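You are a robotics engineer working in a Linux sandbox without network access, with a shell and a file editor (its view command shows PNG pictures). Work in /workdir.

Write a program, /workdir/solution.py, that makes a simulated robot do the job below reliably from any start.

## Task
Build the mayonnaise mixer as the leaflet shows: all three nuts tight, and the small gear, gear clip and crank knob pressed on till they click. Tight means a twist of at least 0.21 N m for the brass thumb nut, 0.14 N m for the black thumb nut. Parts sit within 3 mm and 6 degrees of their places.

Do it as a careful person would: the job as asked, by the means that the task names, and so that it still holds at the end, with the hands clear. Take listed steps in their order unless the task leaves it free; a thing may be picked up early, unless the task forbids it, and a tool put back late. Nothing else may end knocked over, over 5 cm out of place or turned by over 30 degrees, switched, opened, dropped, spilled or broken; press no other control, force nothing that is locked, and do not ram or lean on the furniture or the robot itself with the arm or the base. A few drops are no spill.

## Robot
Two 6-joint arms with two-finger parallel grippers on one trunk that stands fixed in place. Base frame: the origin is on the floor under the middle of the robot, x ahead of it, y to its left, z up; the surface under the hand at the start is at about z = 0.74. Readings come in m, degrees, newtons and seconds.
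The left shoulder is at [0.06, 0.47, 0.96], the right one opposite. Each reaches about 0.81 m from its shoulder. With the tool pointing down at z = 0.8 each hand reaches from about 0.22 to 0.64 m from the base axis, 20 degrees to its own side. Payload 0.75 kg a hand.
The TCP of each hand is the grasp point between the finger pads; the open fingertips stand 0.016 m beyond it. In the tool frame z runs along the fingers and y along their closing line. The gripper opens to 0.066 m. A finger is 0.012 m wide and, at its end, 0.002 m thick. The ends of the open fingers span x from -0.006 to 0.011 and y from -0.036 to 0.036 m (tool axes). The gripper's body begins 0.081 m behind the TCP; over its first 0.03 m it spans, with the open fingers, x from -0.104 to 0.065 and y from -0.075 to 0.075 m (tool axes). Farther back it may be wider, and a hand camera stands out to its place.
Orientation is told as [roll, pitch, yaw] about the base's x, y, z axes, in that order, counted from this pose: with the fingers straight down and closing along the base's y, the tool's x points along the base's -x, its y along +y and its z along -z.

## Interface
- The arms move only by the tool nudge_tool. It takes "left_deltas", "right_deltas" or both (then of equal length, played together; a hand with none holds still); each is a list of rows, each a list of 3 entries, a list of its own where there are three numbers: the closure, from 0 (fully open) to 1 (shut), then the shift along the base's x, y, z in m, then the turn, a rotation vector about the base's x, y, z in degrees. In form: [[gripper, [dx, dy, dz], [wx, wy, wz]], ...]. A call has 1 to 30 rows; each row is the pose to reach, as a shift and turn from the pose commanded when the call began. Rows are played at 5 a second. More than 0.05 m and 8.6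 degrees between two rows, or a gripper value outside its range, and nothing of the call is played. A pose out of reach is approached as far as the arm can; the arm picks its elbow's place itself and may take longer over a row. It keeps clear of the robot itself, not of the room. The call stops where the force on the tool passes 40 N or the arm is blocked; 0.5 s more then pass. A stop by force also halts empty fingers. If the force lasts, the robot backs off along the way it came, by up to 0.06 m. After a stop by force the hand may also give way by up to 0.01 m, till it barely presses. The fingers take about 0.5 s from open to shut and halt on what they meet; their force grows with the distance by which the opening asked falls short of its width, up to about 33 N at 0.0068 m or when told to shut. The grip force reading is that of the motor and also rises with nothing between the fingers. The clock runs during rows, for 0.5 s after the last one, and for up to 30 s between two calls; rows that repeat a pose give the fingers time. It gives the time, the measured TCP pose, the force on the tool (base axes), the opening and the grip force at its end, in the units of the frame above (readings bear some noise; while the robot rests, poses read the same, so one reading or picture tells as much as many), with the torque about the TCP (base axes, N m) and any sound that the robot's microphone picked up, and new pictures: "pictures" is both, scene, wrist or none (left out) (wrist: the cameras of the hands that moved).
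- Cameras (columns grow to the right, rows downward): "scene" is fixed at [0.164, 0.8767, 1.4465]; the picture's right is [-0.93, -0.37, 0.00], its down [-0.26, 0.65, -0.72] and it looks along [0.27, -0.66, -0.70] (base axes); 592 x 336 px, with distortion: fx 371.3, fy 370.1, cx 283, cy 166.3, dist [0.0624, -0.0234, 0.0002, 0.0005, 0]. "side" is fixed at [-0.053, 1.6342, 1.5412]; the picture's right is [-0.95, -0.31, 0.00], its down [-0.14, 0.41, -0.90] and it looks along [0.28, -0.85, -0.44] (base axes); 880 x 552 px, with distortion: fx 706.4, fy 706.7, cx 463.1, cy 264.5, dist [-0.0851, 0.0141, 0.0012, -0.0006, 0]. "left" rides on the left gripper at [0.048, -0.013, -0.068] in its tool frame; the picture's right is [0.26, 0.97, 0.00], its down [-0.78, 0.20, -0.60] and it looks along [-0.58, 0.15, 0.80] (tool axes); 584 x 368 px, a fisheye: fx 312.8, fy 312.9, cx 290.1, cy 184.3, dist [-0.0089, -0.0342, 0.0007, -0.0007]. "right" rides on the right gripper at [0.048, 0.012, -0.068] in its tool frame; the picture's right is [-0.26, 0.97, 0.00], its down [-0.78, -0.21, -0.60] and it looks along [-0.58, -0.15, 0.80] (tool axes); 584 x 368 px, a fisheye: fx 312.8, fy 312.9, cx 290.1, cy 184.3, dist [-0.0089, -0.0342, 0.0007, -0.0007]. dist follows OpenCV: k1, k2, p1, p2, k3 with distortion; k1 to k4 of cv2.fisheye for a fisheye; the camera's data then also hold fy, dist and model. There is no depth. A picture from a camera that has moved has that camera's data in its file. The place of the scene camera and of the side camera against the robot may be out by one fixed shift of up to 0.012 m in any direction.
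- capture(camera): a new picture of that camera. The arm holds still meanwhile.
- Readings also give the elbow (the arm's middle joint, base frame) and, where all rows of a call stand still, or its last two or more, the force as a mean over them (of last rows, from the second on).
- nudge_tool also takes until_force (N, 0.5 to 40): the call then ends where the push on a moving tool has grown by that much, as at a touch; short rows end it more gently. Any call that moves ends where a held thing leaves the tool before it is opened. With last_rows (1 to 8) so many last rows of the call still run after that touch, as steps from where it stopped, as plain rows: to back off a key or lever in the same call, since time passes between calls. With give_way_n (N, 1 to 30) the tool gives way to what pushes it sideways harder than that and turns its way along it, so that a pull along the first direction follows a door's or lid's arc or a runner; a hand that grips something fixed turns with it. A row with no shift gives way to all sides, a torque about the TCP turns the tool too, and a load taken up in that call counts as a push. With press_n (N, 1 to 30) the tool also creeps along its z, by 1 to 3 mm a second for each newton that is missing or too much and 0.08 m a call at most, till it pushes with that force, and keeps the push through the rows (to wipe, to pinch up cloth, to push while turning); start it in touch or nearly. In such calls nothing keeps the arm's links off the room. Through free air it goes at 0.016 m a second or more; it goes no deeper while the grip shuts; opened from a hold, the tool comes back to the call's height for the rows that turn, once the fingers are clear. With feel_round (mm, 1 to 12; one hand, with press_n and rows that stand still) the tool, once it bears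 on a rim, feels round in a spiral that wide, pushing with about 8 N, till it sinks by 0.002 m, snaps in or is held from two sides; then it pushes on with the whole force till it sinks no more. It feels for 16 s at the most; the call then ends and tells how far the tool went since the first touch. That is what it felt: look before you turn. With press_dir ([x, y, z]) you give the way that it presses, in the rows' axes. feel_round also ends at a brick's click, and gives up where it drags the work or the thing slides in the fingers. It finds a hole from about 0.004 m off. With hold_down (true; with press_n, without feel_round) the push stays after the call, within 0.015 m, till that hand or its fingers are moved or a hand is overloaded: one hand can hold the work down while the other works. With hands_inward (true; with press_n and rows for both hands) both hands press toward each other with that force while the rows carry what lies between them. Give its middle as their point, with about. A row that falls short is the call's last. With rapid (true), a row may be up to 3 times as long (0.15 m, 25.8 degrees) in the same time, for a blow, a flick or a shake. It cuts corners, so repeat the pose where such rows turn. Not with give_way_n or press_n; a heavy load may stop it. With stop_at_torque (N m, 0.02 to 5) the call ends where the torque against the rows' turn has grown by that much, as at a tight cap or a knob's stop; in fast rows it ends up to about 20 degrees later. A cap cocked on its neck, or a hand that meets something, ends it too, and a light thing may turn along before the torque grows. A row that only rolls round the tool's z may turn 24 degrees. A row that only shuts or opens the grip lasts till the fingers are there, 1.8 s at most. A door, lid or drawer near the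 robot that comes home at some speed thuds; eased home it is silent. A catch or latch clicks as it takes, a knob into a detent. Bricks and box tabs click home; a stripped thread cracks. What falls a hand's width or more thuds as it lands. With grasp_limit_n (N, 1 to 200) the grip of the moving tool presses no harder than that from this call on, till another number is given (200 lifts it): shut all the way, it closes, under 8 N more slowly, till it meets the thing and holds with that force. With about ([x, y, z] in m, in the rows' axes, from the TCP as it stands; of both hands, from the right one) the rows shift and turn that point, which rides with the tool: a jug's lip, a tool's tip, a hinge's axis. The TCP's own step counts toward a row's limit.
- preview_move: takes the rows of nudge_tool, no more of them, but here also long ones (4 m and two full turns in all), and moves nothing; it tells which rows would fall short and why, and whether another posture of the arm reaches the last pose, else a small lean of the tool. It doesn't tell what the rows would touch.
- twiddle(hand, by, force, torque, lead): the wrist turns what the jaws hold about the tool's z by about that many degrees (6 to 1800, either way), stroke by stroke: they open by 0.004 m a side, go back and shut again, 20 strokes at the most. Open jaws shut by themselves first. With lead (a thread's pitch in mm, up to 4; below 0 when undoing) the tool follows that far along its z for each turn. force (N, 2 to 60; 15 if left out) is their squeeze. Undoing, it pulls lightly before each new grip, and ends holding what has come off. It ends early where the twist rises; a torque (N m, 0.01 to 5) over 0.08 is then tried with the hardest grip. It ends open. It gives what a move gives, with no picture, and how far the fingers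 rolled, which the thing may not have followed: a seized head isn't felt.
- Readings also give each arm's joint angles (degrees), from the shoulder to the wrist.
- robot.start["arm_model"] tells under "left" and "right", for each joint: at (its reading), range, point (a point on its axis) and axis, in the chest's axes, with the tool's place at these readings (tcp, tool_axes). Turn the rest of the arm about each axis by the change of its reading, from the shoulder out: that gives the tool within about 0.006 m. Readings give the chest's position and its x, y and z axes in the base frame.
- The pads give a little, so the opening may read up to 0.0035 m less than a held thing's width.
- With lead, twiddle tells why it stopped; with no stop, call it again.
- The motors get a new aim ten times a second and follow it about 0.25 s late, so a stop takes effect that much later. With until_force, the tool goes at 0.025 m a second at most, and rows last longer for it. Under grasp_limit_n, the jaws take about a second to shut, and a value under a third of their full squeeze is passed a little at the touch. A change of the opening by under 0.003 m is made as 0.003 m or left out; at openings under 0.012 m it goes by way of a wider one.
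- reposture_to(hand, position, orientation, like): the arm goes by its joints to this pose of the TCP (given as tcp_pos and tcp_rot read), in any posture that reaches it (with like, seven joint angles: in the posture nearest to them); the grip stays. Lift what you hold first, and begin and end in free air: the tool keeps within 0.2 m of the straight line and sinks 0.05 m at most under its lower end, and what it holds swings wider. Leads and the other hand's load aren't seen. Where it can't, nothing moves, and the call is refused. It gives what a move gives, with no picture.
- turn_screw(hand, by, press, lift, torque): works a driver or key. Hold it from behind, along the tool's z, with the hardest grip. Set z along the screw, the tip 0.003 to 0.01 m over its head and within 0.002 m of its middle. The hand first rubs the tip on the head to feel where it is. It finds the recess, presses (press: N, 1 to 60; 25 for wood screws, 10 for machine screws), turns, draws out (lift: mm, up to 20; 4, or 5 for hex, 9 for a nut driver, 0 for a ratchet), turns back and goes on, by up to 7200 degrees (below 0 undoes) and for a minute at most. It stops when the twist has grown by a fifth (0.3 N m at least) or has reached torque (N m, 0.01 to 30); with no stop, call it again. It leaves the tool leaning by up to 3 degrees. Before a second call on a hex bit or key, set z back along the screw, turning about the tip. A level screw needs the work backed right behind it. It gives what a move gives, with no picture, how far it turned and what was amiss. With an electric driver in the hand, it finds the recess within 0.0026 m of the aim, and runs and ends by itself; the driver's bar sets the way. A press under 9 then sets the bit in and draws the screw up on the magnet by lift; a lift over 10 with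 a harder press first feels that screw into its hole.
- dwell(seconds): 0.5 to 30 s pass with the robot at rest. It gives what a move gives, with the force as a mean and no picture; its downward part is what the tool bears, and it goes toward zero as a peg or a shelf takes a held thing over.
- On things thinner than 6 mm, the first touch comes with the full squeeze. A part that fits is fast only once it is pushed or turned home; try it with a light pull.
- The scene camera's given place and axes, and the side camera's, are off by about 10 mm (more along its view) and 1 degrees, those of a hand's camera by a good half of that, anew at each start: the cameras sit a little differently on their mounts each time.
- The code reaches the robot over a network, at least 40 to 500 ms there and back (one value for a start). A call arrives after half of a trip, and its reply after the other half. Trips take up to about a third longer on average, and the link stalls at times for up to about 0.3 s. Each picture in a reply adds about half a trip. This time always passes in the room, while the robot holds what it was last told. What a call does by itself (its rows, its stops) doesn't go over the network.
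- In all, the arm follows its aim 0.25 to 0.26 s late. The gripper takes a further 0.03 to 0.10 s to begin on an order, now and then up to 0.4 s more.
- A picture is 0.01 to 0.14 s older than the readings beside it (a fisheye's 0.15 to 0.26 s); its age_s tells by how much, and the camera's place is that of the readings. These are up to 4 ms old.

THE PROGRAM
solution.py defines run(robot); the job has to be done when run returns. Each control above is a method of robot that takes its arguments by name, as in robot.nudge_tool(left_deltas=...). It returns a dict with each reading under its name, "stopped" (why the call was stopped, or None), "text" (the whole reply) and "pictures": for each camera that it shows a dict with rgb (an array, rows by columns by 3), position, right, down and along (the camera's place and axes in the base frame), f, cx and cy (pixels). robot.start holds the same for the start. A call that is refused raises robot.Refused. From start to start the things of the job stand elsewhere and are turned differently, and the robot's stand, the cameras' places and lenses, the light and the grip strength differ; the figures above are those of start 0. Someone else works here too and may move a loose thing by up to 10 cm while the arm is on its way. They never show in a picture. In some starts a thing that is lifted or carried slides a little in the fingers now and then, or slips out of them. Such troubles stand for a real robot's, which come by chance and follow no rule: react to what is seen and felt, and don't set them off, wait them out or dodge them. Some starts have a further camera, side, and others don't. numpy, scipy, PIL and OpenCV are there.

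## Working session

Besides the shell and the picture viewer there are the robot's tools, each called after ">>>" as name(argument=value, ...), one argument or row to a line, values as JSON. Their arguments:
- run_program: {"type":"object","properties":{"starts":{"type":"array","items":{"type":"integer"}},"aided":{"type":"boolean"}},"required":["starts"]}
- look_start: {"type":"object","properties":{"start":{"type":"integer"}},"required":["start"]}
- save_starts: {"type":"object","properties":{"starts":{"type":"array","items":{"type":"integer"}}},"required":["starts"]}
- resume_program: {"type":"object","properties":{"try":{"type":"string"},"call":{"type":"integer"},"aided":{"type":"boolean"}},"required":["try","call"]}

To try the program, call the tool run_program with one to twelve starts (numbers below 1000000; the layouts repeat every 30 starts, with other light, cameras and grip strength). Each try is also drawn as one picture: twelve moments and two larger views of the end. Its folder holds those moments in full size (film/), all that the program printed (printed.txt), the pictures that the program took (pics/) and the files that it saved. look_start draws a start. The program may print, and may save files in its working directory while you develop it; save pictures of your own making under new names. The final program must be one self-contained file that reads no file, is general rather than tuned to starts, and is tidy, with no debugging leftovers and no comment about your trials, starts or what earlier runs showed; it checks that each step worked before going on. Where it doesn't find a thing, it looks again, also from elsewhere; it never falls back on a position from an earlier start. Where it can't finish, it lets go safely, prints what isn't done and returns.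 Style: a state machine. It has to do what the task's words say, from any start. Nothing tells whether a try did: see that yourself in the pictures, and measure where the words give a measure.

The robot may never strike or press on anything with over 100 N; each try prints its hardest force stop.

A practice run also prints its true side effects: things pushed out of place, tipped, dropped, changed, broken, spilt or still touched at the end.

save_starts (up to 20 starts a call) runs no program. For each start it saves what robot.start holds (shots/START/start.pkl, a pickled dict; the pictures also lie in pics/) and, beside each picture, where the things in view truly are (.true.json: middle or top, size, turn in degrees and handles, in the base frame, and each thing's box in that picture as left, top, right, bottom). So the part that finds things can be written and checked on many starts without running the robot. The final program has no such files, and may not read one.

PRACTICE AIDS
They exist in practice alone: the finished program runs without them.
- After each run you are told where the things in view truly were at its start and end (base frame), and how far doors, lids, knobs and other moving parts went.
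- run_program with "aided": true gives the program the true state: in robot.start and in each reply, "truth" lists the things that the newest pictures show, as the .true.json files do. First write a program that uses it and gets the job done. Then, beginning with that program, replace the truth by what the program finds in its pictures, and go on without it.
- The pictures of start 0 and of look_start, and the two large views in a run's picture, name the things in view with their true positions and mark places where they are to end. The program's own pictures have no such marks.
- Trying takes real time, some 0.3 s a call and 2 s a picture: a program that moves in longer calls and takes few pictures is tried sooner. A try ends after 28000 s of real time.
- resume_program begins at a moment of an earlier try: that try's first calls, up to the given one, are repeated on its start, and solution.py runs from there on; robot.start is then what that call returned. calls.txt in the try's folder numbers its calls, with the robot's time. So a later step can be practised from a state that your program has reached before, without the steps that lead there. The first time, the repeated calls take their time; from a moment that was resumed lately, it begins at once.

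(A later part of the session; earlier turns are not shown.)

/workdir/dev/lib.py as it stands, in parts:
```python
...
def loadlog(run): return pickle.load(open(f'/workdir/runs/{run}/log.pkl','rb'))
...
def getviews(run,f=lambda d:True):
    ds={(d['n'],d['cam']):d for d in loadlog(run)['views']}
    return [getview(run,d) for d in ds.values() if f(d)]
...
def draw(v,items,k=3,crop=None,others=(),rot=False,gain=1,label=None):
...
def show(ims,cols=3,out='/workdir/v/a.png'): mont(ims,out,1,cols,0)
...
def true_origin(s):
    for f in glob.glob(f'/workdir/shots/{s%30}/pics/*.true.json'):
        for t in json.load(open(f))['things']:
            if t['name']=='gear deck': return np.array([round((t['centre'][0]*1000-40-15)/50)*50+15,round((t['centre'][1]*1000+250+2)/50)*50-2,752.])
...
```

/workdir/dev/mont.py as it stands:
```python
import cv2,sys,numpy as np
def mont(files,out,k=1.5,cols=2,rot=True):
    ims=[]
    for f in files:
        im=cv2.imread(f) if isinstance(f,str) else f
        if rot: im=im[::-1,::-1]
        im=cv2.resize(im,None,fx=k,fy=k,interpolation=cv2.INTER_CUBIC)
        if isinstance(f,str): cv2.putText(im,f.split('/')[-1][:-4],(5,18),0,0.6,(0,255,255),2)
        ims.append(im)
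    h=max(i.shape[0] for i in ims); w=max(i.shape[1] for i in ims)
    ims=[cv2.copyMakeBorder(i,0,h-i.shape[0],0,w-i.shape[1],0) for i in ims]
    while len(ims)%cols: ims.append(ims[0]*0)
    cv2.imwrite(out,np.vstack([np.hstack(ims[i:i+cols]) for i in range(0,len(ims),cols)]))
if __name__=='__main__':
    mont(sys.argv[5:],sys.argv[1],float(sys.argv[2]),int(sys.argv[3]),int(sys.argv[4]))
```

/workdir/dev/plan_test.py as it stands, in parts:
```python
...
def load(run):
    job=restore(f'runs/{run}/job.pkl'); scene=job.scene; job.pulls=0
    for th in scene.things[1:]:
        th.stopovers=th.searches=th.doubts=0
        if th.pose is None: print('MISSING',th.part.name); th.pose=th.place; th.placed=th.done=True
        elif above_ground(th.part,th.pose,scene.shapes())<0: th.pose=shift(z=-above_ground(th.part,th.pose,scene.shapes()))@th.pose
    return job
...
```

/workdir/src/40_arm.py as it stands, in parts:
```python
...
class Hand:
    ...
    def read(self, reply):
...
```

```bash
cd /workdir && cat dev/track.py dev/sub.py; sed -n 1,200p dev/lib.py
```

```text
"""track.py run n0 n1 names... : calls with tcp and the truth of the named things"""
exec(open('/workdir/dev/lib.py').read())
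run=sys.argv[1]; O=true_origin(int(run.split('start')[1])); last=None
for c in loadlog(run)['calls']:
    r=c['rep']
    if int(sys.argv[2])<=c['n']<=int(sys.argv[3]) and 'left_tcp_pos' in r:
        h='left' if 'left_deltas' in c['kw'] else 'right'
        s=' '.join(f"{t['name'][:9]}{(np.array(t['centre'])*1000-O).round().astype(int)}t{t['tilt']}" for t in r.get('truth',[]) if any(n in t['name'] for n in sys.argv[4:]))
        print(c['n'],h[0],len(c['kw'].get(h+'_deltas',[])),(np.array(r[h+'_tcp_pos'])*1000-O).round().astype(int),'op',round(r[h+'_opening']*1000,1),'F',np.round(r[h+'_contact_force']).astype(int),str(r.get('stopped') or '')[:25],r.get('heard','') or '',s if s!=last else '='); last=s
def sub(f,a,b,cnt=1):
    f='/workdir/src/'+[n for n in __import__('os').listdir('/workdir/src') if n.startswith(f)][0] if len(f)==2 else f
    s=open(f).read(); assert a in s,(f,a); open(f,'w').write(s.replace(a,b,cnt))
import glob,pickle,json,sys,os,time
for _f in sorted(glob.glob('/workdir/src/[0-9]*.py')): exec(compile(open(_f).read(),_f,'exec'),globals())
exec(open('/workdir/dev/harness.py').read())
def note(*a): print(*[round(float(x),2) if isinstance(x,(float,np.floating)) else x for x in a]) if VERBOSE else None
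VERBOSE=True
sys.path.insert(0,'/workdir/dev')
from mont import mont
np.set_printoptions(precision=2,suppress=True,linewidth=170)
def loadlog(run): return pickle.load(open(f'/workdir/runs/{run}/log.pkl','rb'))
def getview(run,d):
    p=dict(d['lens']); fs=glob.glob(f"/workdir/runs/{run}/my/{d['n']:03d}_{d['cam']}.png"); p['rgb']=cv2.imread(fs[0])[:,:,::-1].copy()
    v=View(p); v.pose=d['pose']; v.blockers=[(finger_shape(d['opening']),inv(d['mount']))]; v.d=d; v.cast=d.get('cast',v.cast); v.n=d['n']; v.run=run
    return v
def getviews(run,f=lambda d:True):
    ds={(d['n'],d['cam']):d for d in loadlog(run)['views']}
    return [getview(run,d) for d in ds.values() if f(d)]
def ortho(v,x0,x1,y0,y1,z,k=4,T=None):
    xs=np.arange(x1,x0,-1/k); ys=np.arange(y1,y0,-1/k)
    P=np.stack(np.broadcast_arrays(xs[:,None],ys[None,:],z),-1).astype(float)
    if T is not None: P=apply(T,P)
    uv=v.project(P).astype(np.float32)
    im=cv2.remap(np.ascontiguousarray(v.rgb[:,:,::-1]),uv[...,0],uv[...,1],cv2.INTER_CUBIC)
    st=20 if x1-x0>100 else 10
    for x in np.arange(np.ceil(x0/st)*st,x1,st):
        r=int((x1-x)*k); cv2.line(im,(0,r),(12,r),(0,255,255)); cv2.putText(im,f'{x:.0f}',(14,r+4),0,0.4,(0,255,255),1)
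        for y in np.arange(np.ceil(y0/st)*st,y1,st): cv2.circle(im,(int((y1-y)*k),r),1,(255,0,255),-1)
    for y in np.arange(np.ceil(y0/st)*st,y1,st):
        c=int((y1-y)*k); cv2.line(im,(c,0),(c,12),(0,255,255)); cv2.putText(im,f'{y:.0f}',(c-12,24),0,0.4,(0,255,255),1)
    return im
def draw(v,items,k=3,crop=None,others=(),rot=False,gain=1,label=None):
    im=cv2.resize(np.ascontiguousarray(v.rgb[:,:,::-1]),None,fx=k,fy=k,interpolation=cv2.INTER_CUBIC)
    if gain!=1: im=(255*(im/255.)**(1/gain)).astype(np.uint8)
    cols=[(255,0,255),(0,255,0),(0,255,255),(255,255,0),(0,0,255)]
    for j,(s,T) in enumerate(items):
        i,P,uv,n=seen_edges(v,s,T,others)
        for u in uv: cv2.circle(im,tuple(np.round(((u+.5)*k-.5)*16).astype(int)),int(0.8*16),cols[j%5],-1,cv2.LINE_AA,4)
    if crop is not None:
        (cx,cy),w,h=crop
        im=cv2.getRectSubPix(im,(int(w*k),int(h*k)),(float(int(cx*k)),float(int(cy*k))))
    im=im[::-1,::-1].copy() if rot else im
    if label is not None: cv2.putText(im,str(label),(3,14),0,0.45,(0,255,255),1)
    return im
def virtual(v,T,half,px=300,items=(),gain=1,label=None,up=None,ticks=False):
    """pinhole re-rendering aimed at T's origin with T's z up in the picture; half = half width in mm"""
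    eye=v.pose[:3,3]; c=T[:3,3]; a=unit(c-eye); up=T[:3,2] if up is None else up
    r=unit(np.cross(a,up)); d=np.cross(a,r); g=(np.arange(px)+.5)/px*2*half-half
    P=c+g[None,:,None]*r+g[:,None,None]*d; uv=v.project(P).astype(np.float32)
    im=cv2.remap(np.ascontiguousarray(v.rgb[:,:,::-1]),uv[...,0],uv[...,1],cv2.INTER_CUBIC)
    if gain!=1: im=(255*(im/255.)**(1/gain)).astype(np.uint8)
    def pix(W):
        W=W-eye; W=W*(norm(c-eye)/(W@a))[:,None]; return (np.column_stack([W@r,W@d])+half)/(2*half)*px-.5
    cols=[(255,0,255),(0,255,0),(0,255,255),(255,255,0),(0,0,255)]
    for j,(s,S) in enumerate(items):
        i,Q,_,n=seen_edges(v,s,S)
        for u in pix(apply(S,Q)): cv2.circle(im,tuple(np.round(u*16).astype(int)),int(0.7*16),cols[j%5],-1,cv2.LINE_AA,4)
    if ticks:
        zs=np.arange(-60,121,5.)
        for z,u in zip(zs,pix(c+zs[:,None]*up)):
            cv2.line(im,(0,int(u[1])),(10 if z%10==0 else 5,int(u[1])),(0,255,255))
            if z%10==0: cv2.putText(im,f'{z:.0f}',(12,int(u[1])+4),0,0.35,(0,255,255),1)
        for x,u in zip(zs,pix(c+zs[:,None]*r)): cv2.line(im,(int(u[0]),px),(int(u[0]),px-(16 if x==0 else 10 if x%10==0 else 5)),(0,255,255))
    if label is not None: cv2.putText(im,str(label),(40,14),0,0.45,(0,255,255),1)
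    return im
def show(ims,cols=3,out='/workdir/v/a.png'): mont(ims,out,1,cols,0)
def bundle(obs,poses,doubt,make,par,sig,widths=(8,5,3,2,2,2),centres=None,verbose=True):
    """obs: (view,pose index,arg,others); make(par,arg)->Shape; sig: prior sd of the free parameters"""
    free=list(sig); par=dict(par); p0=dict(par); poses=[T.copy() for T in poses]; centres=centres or [T.copy() for T in poses]
    nf=len(free); N=nf+6*len(poses); doubt=np.broadcast_to(np.array(doubt,float),(len(poses),6))
    for width in widths:
        rows=[]; cache={}
        for v,j,arg,oth in obs:
            key=repr(arg)
            if key not in cache:
                s=make(par,arg); alt=[]
                for k in free:
                    for e in (1e-3,-1e-3):
                        a=make({**par,k:par[k]+e},arg)
                        if len(a.edges)==len(s.edges): break
                    alt.append((a,e))
                cache[key]=(s,alt)
            s,alt=cache[key]; T=poses[j]
            i,P,uv,n=seen_edges(v,s,T,oth)
            if len(i)<8: rows.append(None); continue
            eye=apply(inv(T),v.pose[:3,3])
            J=[((v.project(apply(T,a.contour(eye)[i]))-uv)*n).sum(1)/e if not np.array_equal(a.edges,s.edges) else np.zeros(len(i)) for a,e in alt]
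            J+=[((v.project(apply(nudged(T,st,np.zeros(3)),P))-uv)*n).sum(1)/.01 for st in .01*np.eye(6)]
            o,c=edges_across(v,uv,n,np.ceil(width+1))
            rows.append((np.r_[np.arange(nf),nf+6*j+np.arange(6)],np.array(J).T,o,c,s.edges[i,7]*min(1,300/len(i))))
        pr=np.r_[[1/sig[k]**2 for k in free],(1/np.square(doubt+1e-3)).ravel()]
        so=np.r_[[par[k]-p0[k] for k in free],np.concatenate([np.r_[(inv(C)@T)[:3,3],turn_of(inv(C)@T)] for C,T in zip(centres,poses)])]
        x=np.zeros(N)
        for sg in np.geomspace(width/2,max(width/4.5,.45),5):
            H=np.diag(pr); b=-pr*(so+x)
            for r in rows:
                if r is None: continue
                ix,J,o,c,w=r; m=o-(J@x[ix])[:,None]; l=c*np.exp(-.5*(m/sg)**2); t=l.sum(1); tr=w/(t+.25)/sg**2
                H[np.ix_(ix,ix)]+=(J*(tr*t)[:,None]).T@J; b[ix]+=J.T@(tr*(l*m).sum(1))
            x+=np.linalg.solve(H,b)
        for a,k in enumerate(free): par[k]+=x[a]
        poses=[nudged(T,x[nf+6*j:nf+6*j+6],np.zeros(3)) for j,T in enumerate(poses)]
    sc=np.array([0 if r is None else ((np.minimum(1.6*r[3],1)*np.exp(-.5*((r[2]-(r[1]@x[r[0]])[:,None])/.8)**2)).max(1)@r[4]/r[4].sum()) for r in rows])
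    sd=np.sqrt(np.diag(np.linalg.inv(H)))
    if verbose: print(' '.join(f'{k}={par[k]:.2f}({sd[a]:.2f})' for a,k in enumerate(free))); print('scores',np.percentile(sc,[0,10,50,90]))
    return par,poses,sc
def shot(s): return pickle.load(open(f'/workdir/shots/{s}/start.pkl','rb'))
def shot_truth(s):
    return json.load(open(f'/workdir/shots/{s}/pics/000_scene.true.json'))['things']
def true_origin(s):
    for f in glob.glob(f'/workdir/shots/{s%30}/pics/*.true.json'):
        for t in json.load(open(f))['things']:
            if t['name']=='gear deck': return np.array([round((t['centre'][0]*1000-40-15)/50)*50+15,round((t['centre'][1]*1000+250+2)/50)*50-2,752.])
class FakeRobot:
    Refused=Exception
    def __init__(s,n): s.start=shot(n)
def plot(rows,names,scale,out='/workdir/v/a.png',W=1700,H=140):
    """rows: list of lists of series"""
    im=np.full((H*len(rows),W,3),255,np.uint8)
    for j,ser in enumerate(rows):
        y0=H//2+H*j; k=H/4/np.broadcast_to(scale,len(rows))[j]; cv2.line(im,(0,y0),(W,y0),(170,170,170)); cv2.putText(im,f'{names[j]} (grid {H/4/k:g})',(2,y0-H//2+14),0,.5,(0,0,0))
        for dd in(-1,1): cv2.line(im,(0,y0+H//4*dd),(W,y0+H//4*dd),(225,225,225))
        for a,c in zip(ser,((0,0,255),(255,0,0),(0,160,0),(0,160,255))):
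            P=np.column_stack([10+np.arange(len(a))*(W-20)/len(a),y0-k*np.asarray(a)]).astype(np.int32); cv2.polylines(im,[P],False,c,1,cv2.LINE_AA)
            for p in P: cv2.circle(im,tuple(map(int,p)),2,c,-1)
    cv2.imwrite(out,im)
def ck(run,state,name,k=0):
    ls=[l for l in open(f'/workdir/runs/{run}/log.txt') if f'STATE {state} {name}' in l]
    job=restore(f'/workdir/runs/{run}/ck/{ls[k][1:].split()[0]}.pkl')[0]; job.n=int(ls[k][1:].split()[0]); return job
_restore=restore
def restore(path):
    got=_restore(path); job=got[0] if isinstance(got,tuple) else got; sc=job.scene
    if sc.things[0].part.name!='base':
        base=kit()[0]
        for t in sc.things: t.parent=t.parent or base; t.stops=0
        sc.things.insert(0,base); sc.base,sc.deck=base,sc.named('deck'); sc.mixer_lost=False; job.pulls=0
    if not hasattr(sc,'home'): sc.home=PARTS['base'].middle.copy(); sc.slid=np.zeros(3)
    return got
```

```bash
cd /workdir && export OMP_NUM_THREADS=1 OPENBLAS_NUM_THREADS=1; python3 dev/track.py 026_start76 203 283 brass deck | cut -c1-200; sed -n 1,45p runs/026_start76/log.txt | cut -c1-200
```

```text
203 l 21 [-162  413  396] op 42.9 F [ 3 -2  5]   gear deck[ 34   0 129]t0 brass thu[-15  86 125]t0 brass thu[ -20 -394    7]t0
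204 r 14 [ -35 -395   62] op 43.2 F [2 0 3]   =
205 r 12 [  -7 -378   63] op 43.2 F [-6 -3  1]   =
206 r 13 [ -19 -394   63] op 43.2 F [ 6  2 -2]   =
207 r 3 [ -18 -395   38] op 43.2 F [1 2 2]   =
208 r 4 [ -19 -396   18] op 43.2 F [1 0 2]   =
209 r 1 [ -19 -396   17] op 28.8 F [2 1 5]   gear deck[ 34   0 129]t0 brass thu[-15  86 125]t0 brass thu[ -20 -394    8]t1
210 r 7 [ -20 -396   49] op 28.8 F [-1  1 -5]   gear deck[ 34   0 129]t0 brass thu[-15  86 125]t0 brass thu[ -21 -395   39]t1
211 r 13 [-10 -91 168] op 28.8 F [-7 -9 -3]   gear deck[ 34   0 129]t0 brass thu[-15  86 125]t0 brass thu[-13 -86 159]t4
212 r 4 [-11 -88 155] op 28.8 F [0 1 2]   gear deck[ 34   0 129]t0 brass thu[-15  86 125]t0 brass thu[-14 -83 146]t4
213 r 4 [-10 -88 146] op 28.8 F [-7 -9 -2]   gear deck[ 34   0 129]t0 brass thu[-15  86 125]t0 brass thu[-14 -83 137]t4
214 r 1 [-10 -88 146] op 28.8 F [-7 -8 -2]   =
215 r 1 [ -8 -88 146] op 28.8 F [-8 -8 -1]   gear deck[ 34   0 129]t0 brass thu[-15  86 125]t0 brass thu[-12 -83 137]t4
216 r 1 [ -9 -88 146] op 28.8 F [-1 -3  0]   gear deck[ 34   0 129]t0 brass thu[-15  86 125]t0 brass thu[-13 -82 137]t4
217 r 4 [ -8 -87 145] op 28.8 F [2 0 9]   gear deck[ 34   0 129]t0 brass thu[-15  86 125]t0 brass thu[-12 -82 136]t4
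218 r 4 [-10 -89 143] op 28.5 F [3 1 6]   gear deck[ 34   0 129]t0 brass thu[-15  85 125]t0 brass thu[-15 -85 134]t6
219 r 25 [-10 -88 142] op 28.5 F [-1 -2  7]   gear deck[ 34   0 129]t0 brass thu[-15  85 125]t0 brass thu[-15 -85 133]t0
220 r 25 [-10 -89 141] op 28.2 F [3 2 8]   =
221 r 25 [-10 -89 140] op 28.2 F [2 2 8]   =
222 r 1 [-10 -89 140] op 28.2 F [ 0 -1  4]   =
223 r 4 [-14 -86 173] op 28.2 F [ 1  1 -6]   gear deck[ 31  -3 129]t0 brass thu[-16  84 125]t0 brass thu[-18 -82 164]t1
224 r 2 [ -7 -92 164] op 28.2 F [-2  0  1]   gear deck[ 31  -3 129]t0 brass thu[-16  84 125]t0 brass thu[-12 -87 156]t1
225 r 4 [ -8 -88 155] op 28.2 F [1 1 3]   gear deck[ 31  -3 129]t0 brass thu[-16  84 125]t0 brass thu[-13 -84 146]t2
226 r 3 [-10 -91 150] op 28.2 F [ 7 10  0]   gear deck[ 31  -3 129]t0 brass thu[-16  84 125]t0 brass thu[-14 -86 141]t2
227 r 5 [-10 -91 145] op 28.2 F [-1 -1  8]   gear deck[ 31  -3 129]t0 brass thu[-16  84 125]t0 brass thu[-14 -86 136]t2
228 r 4 [-10 -91 145] op 28.2 F [4 5 9]   =
229 r 25 [-10 -92 145] op 28.2 F [-1 -1  8]   gear deck[ 31  -3 129]t0 brass thu[-16  84 125]t0 brass thu[-15 -88 136]t3
230 r 25 [ -8 -93 145] op 28.2 F [0 0 8]   gear deck[ 31  -3 129]t0 brass thu[-16  84 125]t0 brass thu[-13 -88 136]t3
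231 r 25 [ -8 -94 144] op 28.2 F [4 3 7]   gear deck[ 31  -3 129]t0 brass thu[-16  84 125]t0 brass thu[-12 -90 136]t4
232 r 1 [ -8 -94 144] op 28.2 F [-1  1  3]   =
233 r 4 [ -7 -94 177] op 28.2 F [ 0  0 -5]   gear deck[ 31  -3 129]t0 brass thu[-16  84 125]t0 brass thu[-12 -90 169]t5
234 r 12 [-10 -93 169] op 28.2 F [-7 -8 -3]   gear deck[ 31  -3 129]t0 brass thu[-16  84 125]t0 brass thu[-15 -86 156]t3
235 r 4 [-12 -92 156] op 28.2 F [1 0 2]   gear deck[ 31  -3 129]t0 brass thu[-16  84 125]t0 brass thu[-16 -86 144]t4
236 r 2 [-10 -94 154] op 28.2 F [ 9  9 -1]   gear deck[ 31  -3 129]t0 brass thu[-16  84 125]t0 brass thu[-14 -87 142]t2
237 r 1 [-11 -94 154] op 28.2 F [ 8 10 -2]   gear deck[ 31  -3 129]t0 brass thu[-16  84 125]t0 brass thu[-15 -88 142]t2
238 r 1 [-11 -94 154] op 28.2 F [ 6  6 -1]   gear deck[ 31  -3 129]t0 brass thu[-16  84 125]t0 brass thu[-16 -87 142]t2
239 r 5 [-11 -93 149] op 28.2 F [ 2  2 11]   gear deck[ 31  -3 129]t0 brass thu[-16  84 125]t0 brass thu[-15 -86 137]t2
240 r 4 [-11 -94 149] op 28.2 F [ 0 -2  5]   gear deck[ 31  -3 129]t0 brass thu[-16  84 125]t0 brass thu[-15 -87 137]t2
241 r 25 [-12 -94 149] op 28.2 F [ 4  3 10]   gear deck[ 31  -3 129]t0 brass thu[-16  84 125]t0 brass thu[-16 -87 137]t2
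242 r 25 [-12 -95 149] op 28.2 F [ 0 -1  9]   gear deck[ 31  -3 129]t0 brass thu[-16  84 125]t0 brass thu[-17 -88 137]t2
243 r 25 [-12 -94 149] op 28.2 F [ 3  4 10]   gear deck[ 31  -3 129]t0 brass thu[-16  84 125]t0 brass thu[-17 -87 137]t2
244 r 1 [-12 -94 149] op 28.2 F [4 4 5]   =
245 r 4 [-13 -94 181] op 28.2 F [ 0  1 -5]   gear deck[ 31  -3 129]t0 brass thu[-16  84 125]t0 brass thu[-17 -87 169]t2
246 r 12 [-11 -93 173] op 28.2 F [ 9 10  0]   gear deck[ 31  -3 129]t0 brass thu[-16  84 125]t0 brass thu[-15 -88 162]t1
247 r 4 [-10 -93 161] op 28.2 F [0 0 2]   gear deck[ 31  -3 129]t0 brass thu[-16  84 125]t0 brass thu[-14 -88 149]t1
248 r 3 [-12 -93 152] op 28.2 F [2 1 2]   gear deck[ 31  -3 129]t0 brass thu[-16  84 125]t0 brass thu[-16 -88 140]t1
249 r 1 [-12 -94 150] op 28.2 F [0 0 2]   gear deck[ 31  -3 129]t0 brass thu[-16  84 125]t0 brass thu[-16 -89 138]t1
250 r 1 [-12 -96 150] op 28.2 F [-1 -2  1]   gear deck[ 31  -3 129]t0 brass thu[-16  84 125]t0 brass thu[-16 -91 138]t2
251 r 1 [-12 -94 154] op 28.2 F [ 1  0 -6]   gear deck[ 31  -3 129]t0 brass thu[-16  84 125]t0 brass thu[-16 -89 142]t1
252 r 5 [-11 -93 148] op 28.2 F [1 1 9]   gear deck[ 31  -3 129]t0 brass thu[-16  84 125]t0 brass thu[-15 -88 136]t1
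253 r 4 [-11 -93 149] op 28.2 F [-1 -1  5]   =
254 r 25 [-12 -94 149] op 28.2 F [1 0 8]   gear deck[ 31  -3 129]t0 brass thu[-16  84 125]t0 brass thu[-16 -89 136]t1
255 r 25 [-13 -93 149] op 28.2 F [ 3  2 10]   gear deck[ 31  -3 129]t0 brass thu[-16  84 125]t0 brass thu[-17 -88 137]t1
256 r 25 [-12 -93 148] op 28.2 F [2 1 8]   gear deck[ 31  -3 129]t0 brass thu[-16  84 125]t0 brass thu[-16 -88 137]t1
257 r 1 [-14 -93 149] op 28.2 F [-4 -4  1]   gear deck[ 31  -3 129]t0 brass thu[-16  84 125]t0 brass thu[-18 -88 137]t1
258 r 4 [-14 -92 181] op 28.2 F [ 0  0 -5]   gear deck[ 31  -3 129]t0 brass thu[-16  84 125]t0 brass thu[-18 -87 169]t1
259 r 2 [-12 -94 173] op 28.2 F [ 8 10  0]   gear deck[ 31  -3 129]t0 brass thu[-16  84 125]t0 brass thu[-15 -89 161]t1
260 r 4 [-11 -94 161] op 28.2 F [0 1 2]   gear deck[ 31  -3 129]t0 brass thu[-16  84 125]t0 brass thu[-16 -89 149]t1
261 r 4 [-13 -97 152] op 28.2 F [0 0 2]   gear deck[ 31  -3 129]t0 brass thu[-16  84 125]t0 brass thu[-17 -92 140]t1
262 r 1 [-13 -96 151] op 28.2 F [0 1 2]   gear deck[ 31  -3 129]t0 brass thu[-16  84 125]t0 brass thu[-17 -91 139]t2
263 r 1 [-13 -97 150] op 28.2 F [1 1 1]   gear deck[ 31  -3 129]t0 brass thu[-16  84 125]t0 brass thu[-17 -92 138]t2
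264 r 4 [-12 -96 148] op 28.2 F [1 0 9]   gear deck[ 31  -3 129]t0 brass thu[-16  84 125]t0 brass thu[-16 -91 136]t2
265 r 4 [-12 -96 148] op 28.2 F [1 0 6]   =
266 r 25 [-12 -97 148] op 28.2 F [ 2  2 10]   gear deck[ 31  -3 129]t0 brass thu[-16  84 125]t0 brass thu[-16 -92 136]t2
267 r 25 [-11 -98 148] op 28.2 F [4 4 9]   gear deck[ 31  -3 129]t0 brass thu[-16  84 125]t0 brass thu[-15 -93 136]t1
268 r 25 [-11 -99 148] op 28.2 F [2 2 7]   gear deck[ 31  -3 129]t0 brass thu[-16  84 125]t0 brass thu[-15 -93 136]t2
269 r 1 [-11 -99 148] op 28.2 F [-3 -2  3]   gear deck[ 31  -3 129]t0 brass thu[-16  84 125]t0 brass thu[-15 -94 136]t2
270 r 4 [-11 -98 182] op 28.2 F [ 1  1 -6]   gear deck[ 31  -3 129]t0 brass thu[-16  84 125]t0 brass thu[-15 -93 170]t2
271 r 4 [-12 -96 173] op 28.2 F [ 8  9 -1]   gear deck[ 31  -3 129]t0 brass thu[-16  84 125]t0 brass thu[-16 -91 161]t0
272 r 4 [-15 -97 159] op 28.2 F [2 1 2]   gear deck[ 31  -3 129]t0 brass thu[-16  84 125]t0 brass thu[-18 -92 147]t0
273 r 2 [-15 -99 154] op 28.2 F [2 0 2]   gear deck[ 31  -3 129]t0 brass thu[-16  84 125]t0 brass thu[-18 -94 142]t1
274 r 1 [ -15 -100  152] op 28.2 F [-1  0  2]   gear deck[ 31  -3 129]t0 brass thu[-16  84 125]t0 brass thu[-19 -95 140]t1
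275 r 1 [-16 -98 154] op 28.2 F [ 0  0 -5]   gear deck[ 31  -3 129]t0 brass thu[-16  84 125]t0 brass thu[-20 -94 143]t1
276 r 1 [-16 -98 155] op 28.2 F [ 1  2 -4]   gear deck[ 31  -3 129]t0 brass thu[-16  84 125]t0 brass thu[-19 -94 143]t1
277 r 5 [ -14 -100  148] op 28.2 F [1 0 5]   gear deck[ 31  -3 129]t0 brass thu[-16  84 125]t0 brass thu[-18 -95 137]t1
278 r 23 [-17 -99 150] op 28.2 F [-9 -7  1]   gear deck[ 31  -3 129]t0 brass thu[-16  84 125]t0 brass thu[-21 -93 137]t1
279 r 1 [-17 -99 151] op 28.2 F [-9 -9 -1]   gear deck[ 31  -3 129]t0 brass thu[-16  84 125]t0 brass thu[-20 -93 137]t2
280 r 1 [-17 -99 151] op 43.2 F [2 2 0]  thud gear deck[ 31  -3 129]t0 brass thu[-16  84 125]t0 brass thu[ -38 -168   10]t17
281 r 5 [-14 -93 193] op 43.2 F [ -8 -11  -2]   gear deck[ 31  -3 129]t0 brass thu[-16  84 125]t0 brass thu[ -34 -166    7]t0
282 r 9 [  32 -117  198] op 43.2 F [-13  -7  -2]   =
283 r 15 [-34 -65 200] op 43.2 F [ 7 10  0]   =
[0 0s cpu1] STATE get_ready base
[2 5s cpu2] sight 0.71 1248 [-17.6   -7.42  -4.26  -0.37  -4.24  -3.88]
[2 5s cpu2] left calibration 1 0.88 [-358.04  472.36  202.62   -1.6    -0.33   -0.4     2.66   -1.74    2.79   -1.81   -0.19   -1.63    0.21    0.01    0.  ]
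[3 12s cpu2] sight 0.68 1357 [ 0.37 -1.93  1.27  1.41  0.24  0.32]
[3 12s cpu2] left calibration 2 0.77 [-362.73  468.04  206.24   -0.73   -0.31    0.2     2.48   -2.12    3.73   -1.67   -0.1    -1.66    0.26   -0.04   -0.03]
[4 17s cpu2] sight 0.64 1324 [ 0.9  -0.52 -2.72  0.13  0.37 -0.01]
[4 17s cpu2] left calibration 3 0.78 [-361.45  469.41  206.57   -0.92   -0.11    0.09    2.55   -2.14    3.56   -1.63   -0.12   -1.75    0.38   -0.03   -0.05]
[5 22s cpu2] sight 0.7 1349 [-0.62  0.84 -0.42 -0.08  0.03 -0.08]
[5 22s cpu2] left calibration 4 0.86 [-361.2   470.14  206.78   -0.97   -0.01   -0.01    2.52   -2.12    3.51   -1.68   -0.1    -1.74    0.37   -0.03   -0.03]
[6 25s cpu2] sight 0.71 1226 [ 0.06  0.46 -0.58  0.06 -0.07 -0.12]
[6 25s cpu2] left calibration 5 0.85 [-361.1   470.42  207.14   -0.98    0.05   -0.04    2.51   -2.14    3.52   -1.72   -0.13   -1.62    0.37   -0.02   -0.03]
[7 28s cpu2] sight 0.69 1292 [ 0.34 -0.78  1.54  0.08  0.14  0.1 ]
[7 28s cpu2] left calibration 6 0.8 [-361.2   470.34  207.22   -0.97    0.05   -0.04    2.51   -2.14    3.55   -1.74   -0.14   -1.62    0.36   -0.01   -0.06]
[8 31s cpu3] sight 0.68 1248 [ 0.51 -2.26  1.76  0.12  0.3   0.39]
[8 31s cpu3] left calibration 7 0.82 [-361.45  470.24  207.28   -0.93    0.05   -0.05    2.5    -2.14    3.6    -1.8    -0.13   -1.62    0.36    0.01   -0.1 ]
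[9 36s cpu3] sight 0.71 1092 [-0.56  0.77 -0.28 -0.2   0.04 -0.07]
[9 36s cpu3] left calibration 8 0.85 [-361.82  470.06  207.07   -0.91    0.     -0.02    2.49   -2.13    3.66   -1.83   -0.01   -1.51    0.35    0.03   -0.12]
[10 38s cpu3] sight 0.68 1206 [ 0.5   0.78 -0.47 -0.08  0.08 -0.05]
[10 38s cpu3] left calibration 9 0.83 [-361.78  470.11  207.04   -0.92    0.     -0.03    2.49   -2.12    3.64   -1.84    0.02   -1.54    0.35    0.03   -0.09]
[11 40s cpu3] sight 0.7 1194 [ 0.22  1.02 -0.54 -0.15  0.13  0.07]
[11 40s cpu3] left calibration 10 0.87 [-361.82  470.11  207.18   -0.91    0.02   -0.03    2.49   -2.13    3.62   -1.88    0.03   -1.56    0.35    0.04   -0.09]
[13 47s cpu3] sight 0.62 1295 [-20.57  -2.42   8.53   0.04  -1.2   -2.37]
[13 47s cpu3] right calibration 1 0.66 [-366.65 -463.76  211.34   -0.47   -0.87   -0.16   -0.86   -0.8     1.81    1.42  -10.42    1.23   -1.04   -0.21   -1.45]
[15 55s cpu4] sight 0.69 1356 [-3.93 -1.06 -0.6   0.07 -0.05  0.5 ]
[15 55s cpu4] right calibration 2 0.83 [-361.71 -468.76  206.4     0.35   -0.22   -0.1    -0.33   -1.68    0.46    4.12   -4.82   -7.42   -0.48   -0.3     0.23]
[16 61s cpu4] sight 0.68 1229 [ 1.97 -1.99  0.24 -0.18  0.03 -0.01]
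[16 61s cpu4] right calibration 3 0.76 [-363.41 -470.07  207.18    0.28    0.26   -0.57   -0.37   -1.73    0.38    4.31   -4.4    -7.42   -0.57   -0.17    0.27]
[17 63s cpu4] sight 0.7 1218 [-0.5  -0.44  0.33  0.12 -0.05  0.01]
[17 63s cpu4] right calibration 4 0.69 [-363.31 -470.08  207.16    0.28    0.19   -0.52   -0.36   -1.74    0.42    4.29   -4.48   -7.42   -0.55   -0.17    0.25]
[18 68s cpu4] sight 0.7 1238 [-1.37 -0.   -2.42  0.04 -0.45 -0.07]
[18 68s cpu4] right calibration 5 0.84 [-363.44 -469.77  206.85    0.23    0.16   -0.52   -0.35   -1.7     0.36    4.28   -4.58   -7.49   -0.56   -0.16    0.24]
[19 72s cpu4] sight 0.65 1338 [-1.2  -0.   -1.58  0.07 -0.35 -0.05]
[19 72s cpu4] right calibration 6 0.81 [-363.47 -469.67  206.87    0.22    0.16   -0.53   -0.35   -1.68    0.38    4.23   -4.64   -7.53   -0.55   -0.14    0.21]
[20 76s cpu4] sight 0.65 1337 [-0.07 -0.16 -0.89 -0.07 -0.19 -0.03]
[20 76s cpu4] right calibration 7 0.84 [-363.51 -469.54  206.88    0.2     0.16   -0.51   -0.34   -1.66    0.35    4.22   -4.65   -7.55   -0.52   -0.12    0.22]
[21 78s cpu5] sight 0.64 1299 [-0.57  0.69 -0.5  -0.06 -0.13 -0.13]
[21 78s cpu5] right calibration 8 0.8 [-363.59 -469.44  206.88    0.18    0.16   -0.51   -0.35   -1.66    0.33    4.21   -4.6    -7.56   -0.51   -0.12    0.24]
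[22 81s cpu5] sight 0.64 1238 [-0.65 -0.17 -0.79  0.03 -0.12  0.  ]
[22 81s cpu5] right calibration 9 0.85 [-363.66 -469.43  206.81    0.18    0.15   -0.51   -0.35   -1.66    0.34    4.25   -4.63   -7.55   -0.51   -0.12    0.22]
[23 83s cpu5] sight 0.66 1261 [-1.99  0.67 -1.7  -0.04 -0.39 -0.02]
[23 83s cpu5] right calibration 10 0.84 [-363.82 -469.31  206.71    0.16    0.13   -0.51   -0.34   -1.65    0.29    4.31   -4.59   -7.52   -0.5    -0.13    0.24]
[23 83s cpu5] STATE survey base
[42 135s cpu11] leaflet 0.87 [164.92 -77.9  -10.99] 3.36
[42 135s cpu21] claim collar 0.9 [ 97.16 334.99   8.98] True
[42 135s cpu21] claim deck 0.81 [   9.87 -249.7    16.46] True
```

```bash
cd /workdir && export OMP_NUM_THREADS=1 OPENBLAS_NUM_THREADS=1; python3 dev/track.py 026_start72 22 45 beater | cut -c1-160; ls runs/026_start72 | head -20; python3 - <<'E'
exec(open('/workdir/dev/lib.py').read())
for c in loadlog('026_start72')['calls']:
    if 33<=c['n']<=37: print(c['n'],c['rep'].get('t'),c['rep']['text'][:400].replace('\n',' | '))
for s in range(30):
    O=true_origin(s); ts={}
    for f in glob.glob(f'/workdir/shots/{s}/pics/*.true.json'):
        for t in json.load(open(f))['things']:
            if t['name']=='beater': ts=t
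    print(s,(np.array(ts['centre'])*1000-O).round(),ts.get('tilt'),ts.get('yaw')) if ts else print(s,'none')
E
```

```text
22 r 7 [-115   14  286] op 65.9 F [ 7 13  3]   beater[-128  212   56]t0
23 r 17 [  75 -169  218] op 65.9 F [5 2 3]   =
24 r 14 [ -87 -488  179] op 65.9 F [ 6 -2 -1]   =
25 r 8 [  75 -490  168] op 65.9 F [-8  2  0]   =
26 r 7 [  79 -376  171] op 65.9 F [-7  0  1]   =
27 r 9 [-111 -360  176] op 65.9 F [ 8 -1  0]   =
28 r 6 [-111 -259  171] op 65.9 F [-7 -3 -1]   =
29 r 8 [  50 -245  165] op 65.9 F [-9 -3  1]   =
30 r 6 [  59 -138  160] op 65.9 F [-9 -4  0]   =
31 r 8 [-101 -114  175] op 65.9 F [8 5 0]   =
32 r 7 [-120  -11  170] op 65.9 F [-6 -8  0]   =
33 r 8 [ 60 -16 160] op 65.9 F [-12  -7   0]   =
34 r 18 [-261 -360  396] op 65.9 F [4 1 5]   =
35 l 17 [ 68 186 159] op 65.9 F [-13   7   0]   =
36 l 8 [-92 168 164] op 65.9 F [10 -7 -2]   beater[-192  124   17]t104
37 l 7 [-90 289 164] op 65.9 F [ 8 -3  0]   beater[-193  123   16]t103
38 l 8 [ 65 292 165] op 65.9 F [-12   3  -1]   =
39 l 7 [ 88 425 162] op 65.9 F [-12   0   0]   =
40 l 9 [-91 423 166] op 65.9 F [ 9 -1 -2]   =
41 l 7 [-99 537 168] op 65.9 F [9 1 0]   =
42 l 12 [ 89 553 164] op 65.9 F [-9 -2  0]   =
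43 l 10 [ 66 301  94] op 65.9 F [-12   1   0]   =
44 l 16 [ 19 199 115] op 65.9 F [-7  6  2]   =
45 l 14 [ 17 184  97] op 24.3 F [-3  3  4]   =
calls.txt
ck
film
film.png
log.pkl
log.txt
my
pics
printed.txt
solution.py
33 99.6 t: 99.6 | left_tcp_pos: [0.2658, 0.4216, 1.1494] | left_tcp_rot: [2.6, -14.8, -18.0] | left_contact_force: [-0.1, -0.8, 1.0] | left_mean force: [0.49, -0.65, 0.54] | left_torque: [0.01, 0.0, 0.06] | left_opening: 0.0659 | left_grasp_force: 0.2 | left_joint angles: [14.9, -34.8, 0.0, 104.9, -1.9, 95.0, -3.2] | left_elbow: [-0.058, 0.5009, 1.2399] | right_tcp_pos: [0.5747, -0.0683, 0.912] | right_tcp_rot: [16.2, 32.8, -9
34 104.0 t: 104.0 | left_tcp_pos: [0.2657, 0.4216, 1.1494] | left_tcp_rot: [2.6, -14.8, -18.0] | left_contact_force: [0.4, 0.2, 0.4] | left_torque: [-0.04, -0.02, 0.01] | left_opening: 0.0659 | left_grasp_force: 0.0 | left_joint angles: [14.9, -34.8, 0.0, 104.9, -1.9, 95.0, -3.2] | left_elbow: [-0.058, 0.5009, 1.2399] | right_tcp_pos: [0.2541, -0.412, 1.1475] | right_tcp_rot: [2.1, -13.6, 15.8] | right_contact_force: [4.4, 1.3,
35 108.0 t: 108.0 | left_tcp_pos: [0.5826, 0.134, 0.9107] | left_tcp_rot: [-23.6, 19.4, 54.0] | left_contact_force: [-12.7, 7.4, -0.1] | left_mean force: [-12.07, 6.23, -0.9] | left_torque: [0.13, 0.04, -0.16] | left_opening: 0.0659 | left_grasp_force: 0.0 | left_joint angles: [25.9, 44.5, 0.0, 54.8, 24.9, 61.6, 75.7] | left_elbow: [0.2871, 0.36, 1.1319] | right_tcp_pos: [0.2539, -0.4127, 1.1468] | right_tcp_rot: [2.1, -13.5, 1
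36 110.2 t: 110.2 | left_tcp_pos: [0.4227, 0.1164, 0.9157] | left_tcp_rot: [-4.3, 24.4, 31.9] | left_contact_force: [9.8, -6.9, -1.9] | left_mean force: [10.46, -7.24, -1.01] | left_torque: [-0.06, 0.01, 0.13] | left_opening: 0.0659 | left_grasp_force: 0.0 | left_joint angles: [35.0, 36.6, 0.0, 66.6, 24.3, 83.4, 63.5] | left_elbow: [0.246, 0.34, 1.166] | right_tcp_pos: [0.2538, -0.4128, 1.1465] | right_tcp_rot: [2.1, -13.5, 15.
37 112.3 t: 112.3 | left_tcp_pos: [0.4253, 0.2369, 0.9162] | left_tcp_rot: [-2.4, 23.3, 22.1] | left_contact_force: [8.2, -3.1, -0.3] | left_mean force: [8.9, -4.44, -1.18] | left_torque: [-0.05, -0.05, 0.04] | left_opening: 0.0659 | left_grasp_force: 0.1 | left_joint angles: [24.2, 28.0, 0.0, 80.9, 18.4, 86.1, 43.1] | left_elbow: [0.237, 0.391, 1.1968] | right_tcp_pos: [0.2537, -0.4129, 1.1464] | right_tcp_rot: [2.1, -13.4, 15
0 [-129.  185.   56.] 0 26.0
1 [-141.  165.   56.] 0 111.0
2 [-135.  206.   56.] 0 -86.0
3 [-122.  211.   56.] 0 159.0
4 [-79. 199.  56.] 0 -76.0
5 [-80. 180.  56.] 0 -90.0
6 [-128.  191.   56.] 0 66.0
7 [-140.  153.   56.] 0 -66.0
8 [-114.  190.   58.] 1 -122.0
9 [-124.  174.   56.] 0 164.0
10 [-136.  187.   56.] 0 91.0
11 [-80. 180.  56.] 0 -90.0
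12 [-128.  212.   56.] 0 10.0
13 [-86. 157.  56.] 0 -173.0
14 [-104.  178.   56.] 0 163.0
15 [-90. 161.  56.] 0 97.0
16 [-80. 180.  56.] 0 -90.0
17 [-94. 184.  56.] 0 159.0
18 [-140.  137.   56.] 0 43.0
19 [-141.  161.   56.] 0 4.0
20 [-105.  174.   56.] 0 179.0
21 [-137.  186.   56.] 0 67.0
22 [-80. 180.  56.] 0 -90.0
23 [-80. 180.  56.] 0 -90.0
24 [-53. 197.  56.] 0 -172.0
25 [-143.  165.   56.] 0 -95.0
26 [-151.  200.   56.] 0 -1.0
27 [-80. 180.  56.] 0 -90.0
28 [-116.  170.   56.] 0 -64.0
29 [-130.  186.   56.] 0 -146.0
```

```bash
cd /workdir && export OMP_NUM_THREADS=1 OPENBLAS_NUM_THREADS=1; cat > dev/t2.py <<'E'
exec(open('/workdir/dev/lib.py').read())
vs=[v for v in getviews('026_start72') if v.n in (35,36,37)]
ims=[draw(v,[],k=1.3,label=v.n) for v in vs]
vs=getviews('026_start68'); print([(v.n,v.d['tag']) for v in vs if v.d['tag'] and v.d['tag'][1]==2][:30])
show(ims,2)
E
python3 dev/t2.py; grep -n "beater" runs/026_start68/log.txt | head -30
```

```text
[(64, ('look_at_part', 2)), (65, ('look_at_part', 2)), (66, ('take_part', 2)), (70, ('take_part', 2)), (73, ('search_part', 2)), (74, ('search_part', 2)), (75, ('search_part', 2)), (76, ('search_part', 2)), (77, ('look_at_part', 2)), (78, ('look_at_part', 2)), (79, ('search_part', 2)), (80, ('search_part', 2)), (81, ('search_part', 2)), (82, ('search_part', 2)), (83, ('search_part', 2)), (84, ('search_part', 2)), (85, ('search_part', 2)), (86, ('search_part', 2)), (87, ('search_part', 2)), (88, ('search_part', 2)), (89, ('search_part', 2)), (90, ('search_part', 2)), (91, ('search_part', 2)), (92, ('search_part', 2)), (93, ('search_part', 2)), (95, ('search_part', 2)), (96, ('search_part', 2)), (97, ('search_part', 2)), (98, ('search_part', 2)), (99, ('search_part', 2))]
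54:[44 144s cpu76] claim beater 0.58 [-114.69  190.43   59.87] True
82:[63 214s cpu113] STATE look_at_part beater
83:[65 227s cpu114] spot beater 0.69 1059 [ 0.   -1.18  0.63] 2.19 3.05
84:[65 227s cpu114] STATE plan_move beater
86:[65 227s cpu114] STATE take_part beater
90:[70 237s cpu114] STATE carry_part beater
93:[71 239s cpu114] STATE recover beater
94:[72 240s cpu114] STATE choose_part beater
95:[72 240s cpu114] STATE search_part beater
96:[76 249s cpu137] claim beater 0.49 [-149.09  202.31   57.36] True
97:[76 249s cpu137] STATE look_at_part beater
98:[78 276s cpu138] spot beater 0.19 1036 [  2.17 -13.88   4.69] 14.42 2.39
99:[78 276s cpu138] SETBACK the beater is not where it was
100:[78 276s cpu138] STATE recover beater
101:[78 276s cpu138] STATE choose_part beater
102:[78 276s cpu138] STATE search_part beater
103:[106 352s cpu199] claim beater 0.62 [-131.88  165.16   61.79] True
104:[106 352s cpu199] STATE look_at_part beater
105:[109 393s cpu201] spot beater 0.63 1189 [-0.52 -0.2  -0.58] 3.18 3.74
106:[109 393s cpu201] STATE plan_move beater
108:[109 393s cpu201] STATE take_part beater
112:[116 407s cpu201] STATE carry_part beater
115:[117 410s cpu201] STATE recover beater
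116:[118 411s cpu201] STATE choose_part beater
117:[118 411s cpu201] STATE search_part beater
118:[123 427s cpu211] claim beater 0.54 [-134.91  168.45   61.12] True
119:[123 427s cpu211] claim beater 0.49 [-193.43  342.46   55.64] False
120:[123 427s cpu211] STATE look_at_part beater
121:[126 447s cpu213] spot beater 0.47 999 [ 2.49 -0.58  2.83] 7.31 6.59
122:[126 447s cpu213] STATE plan_move beater
```

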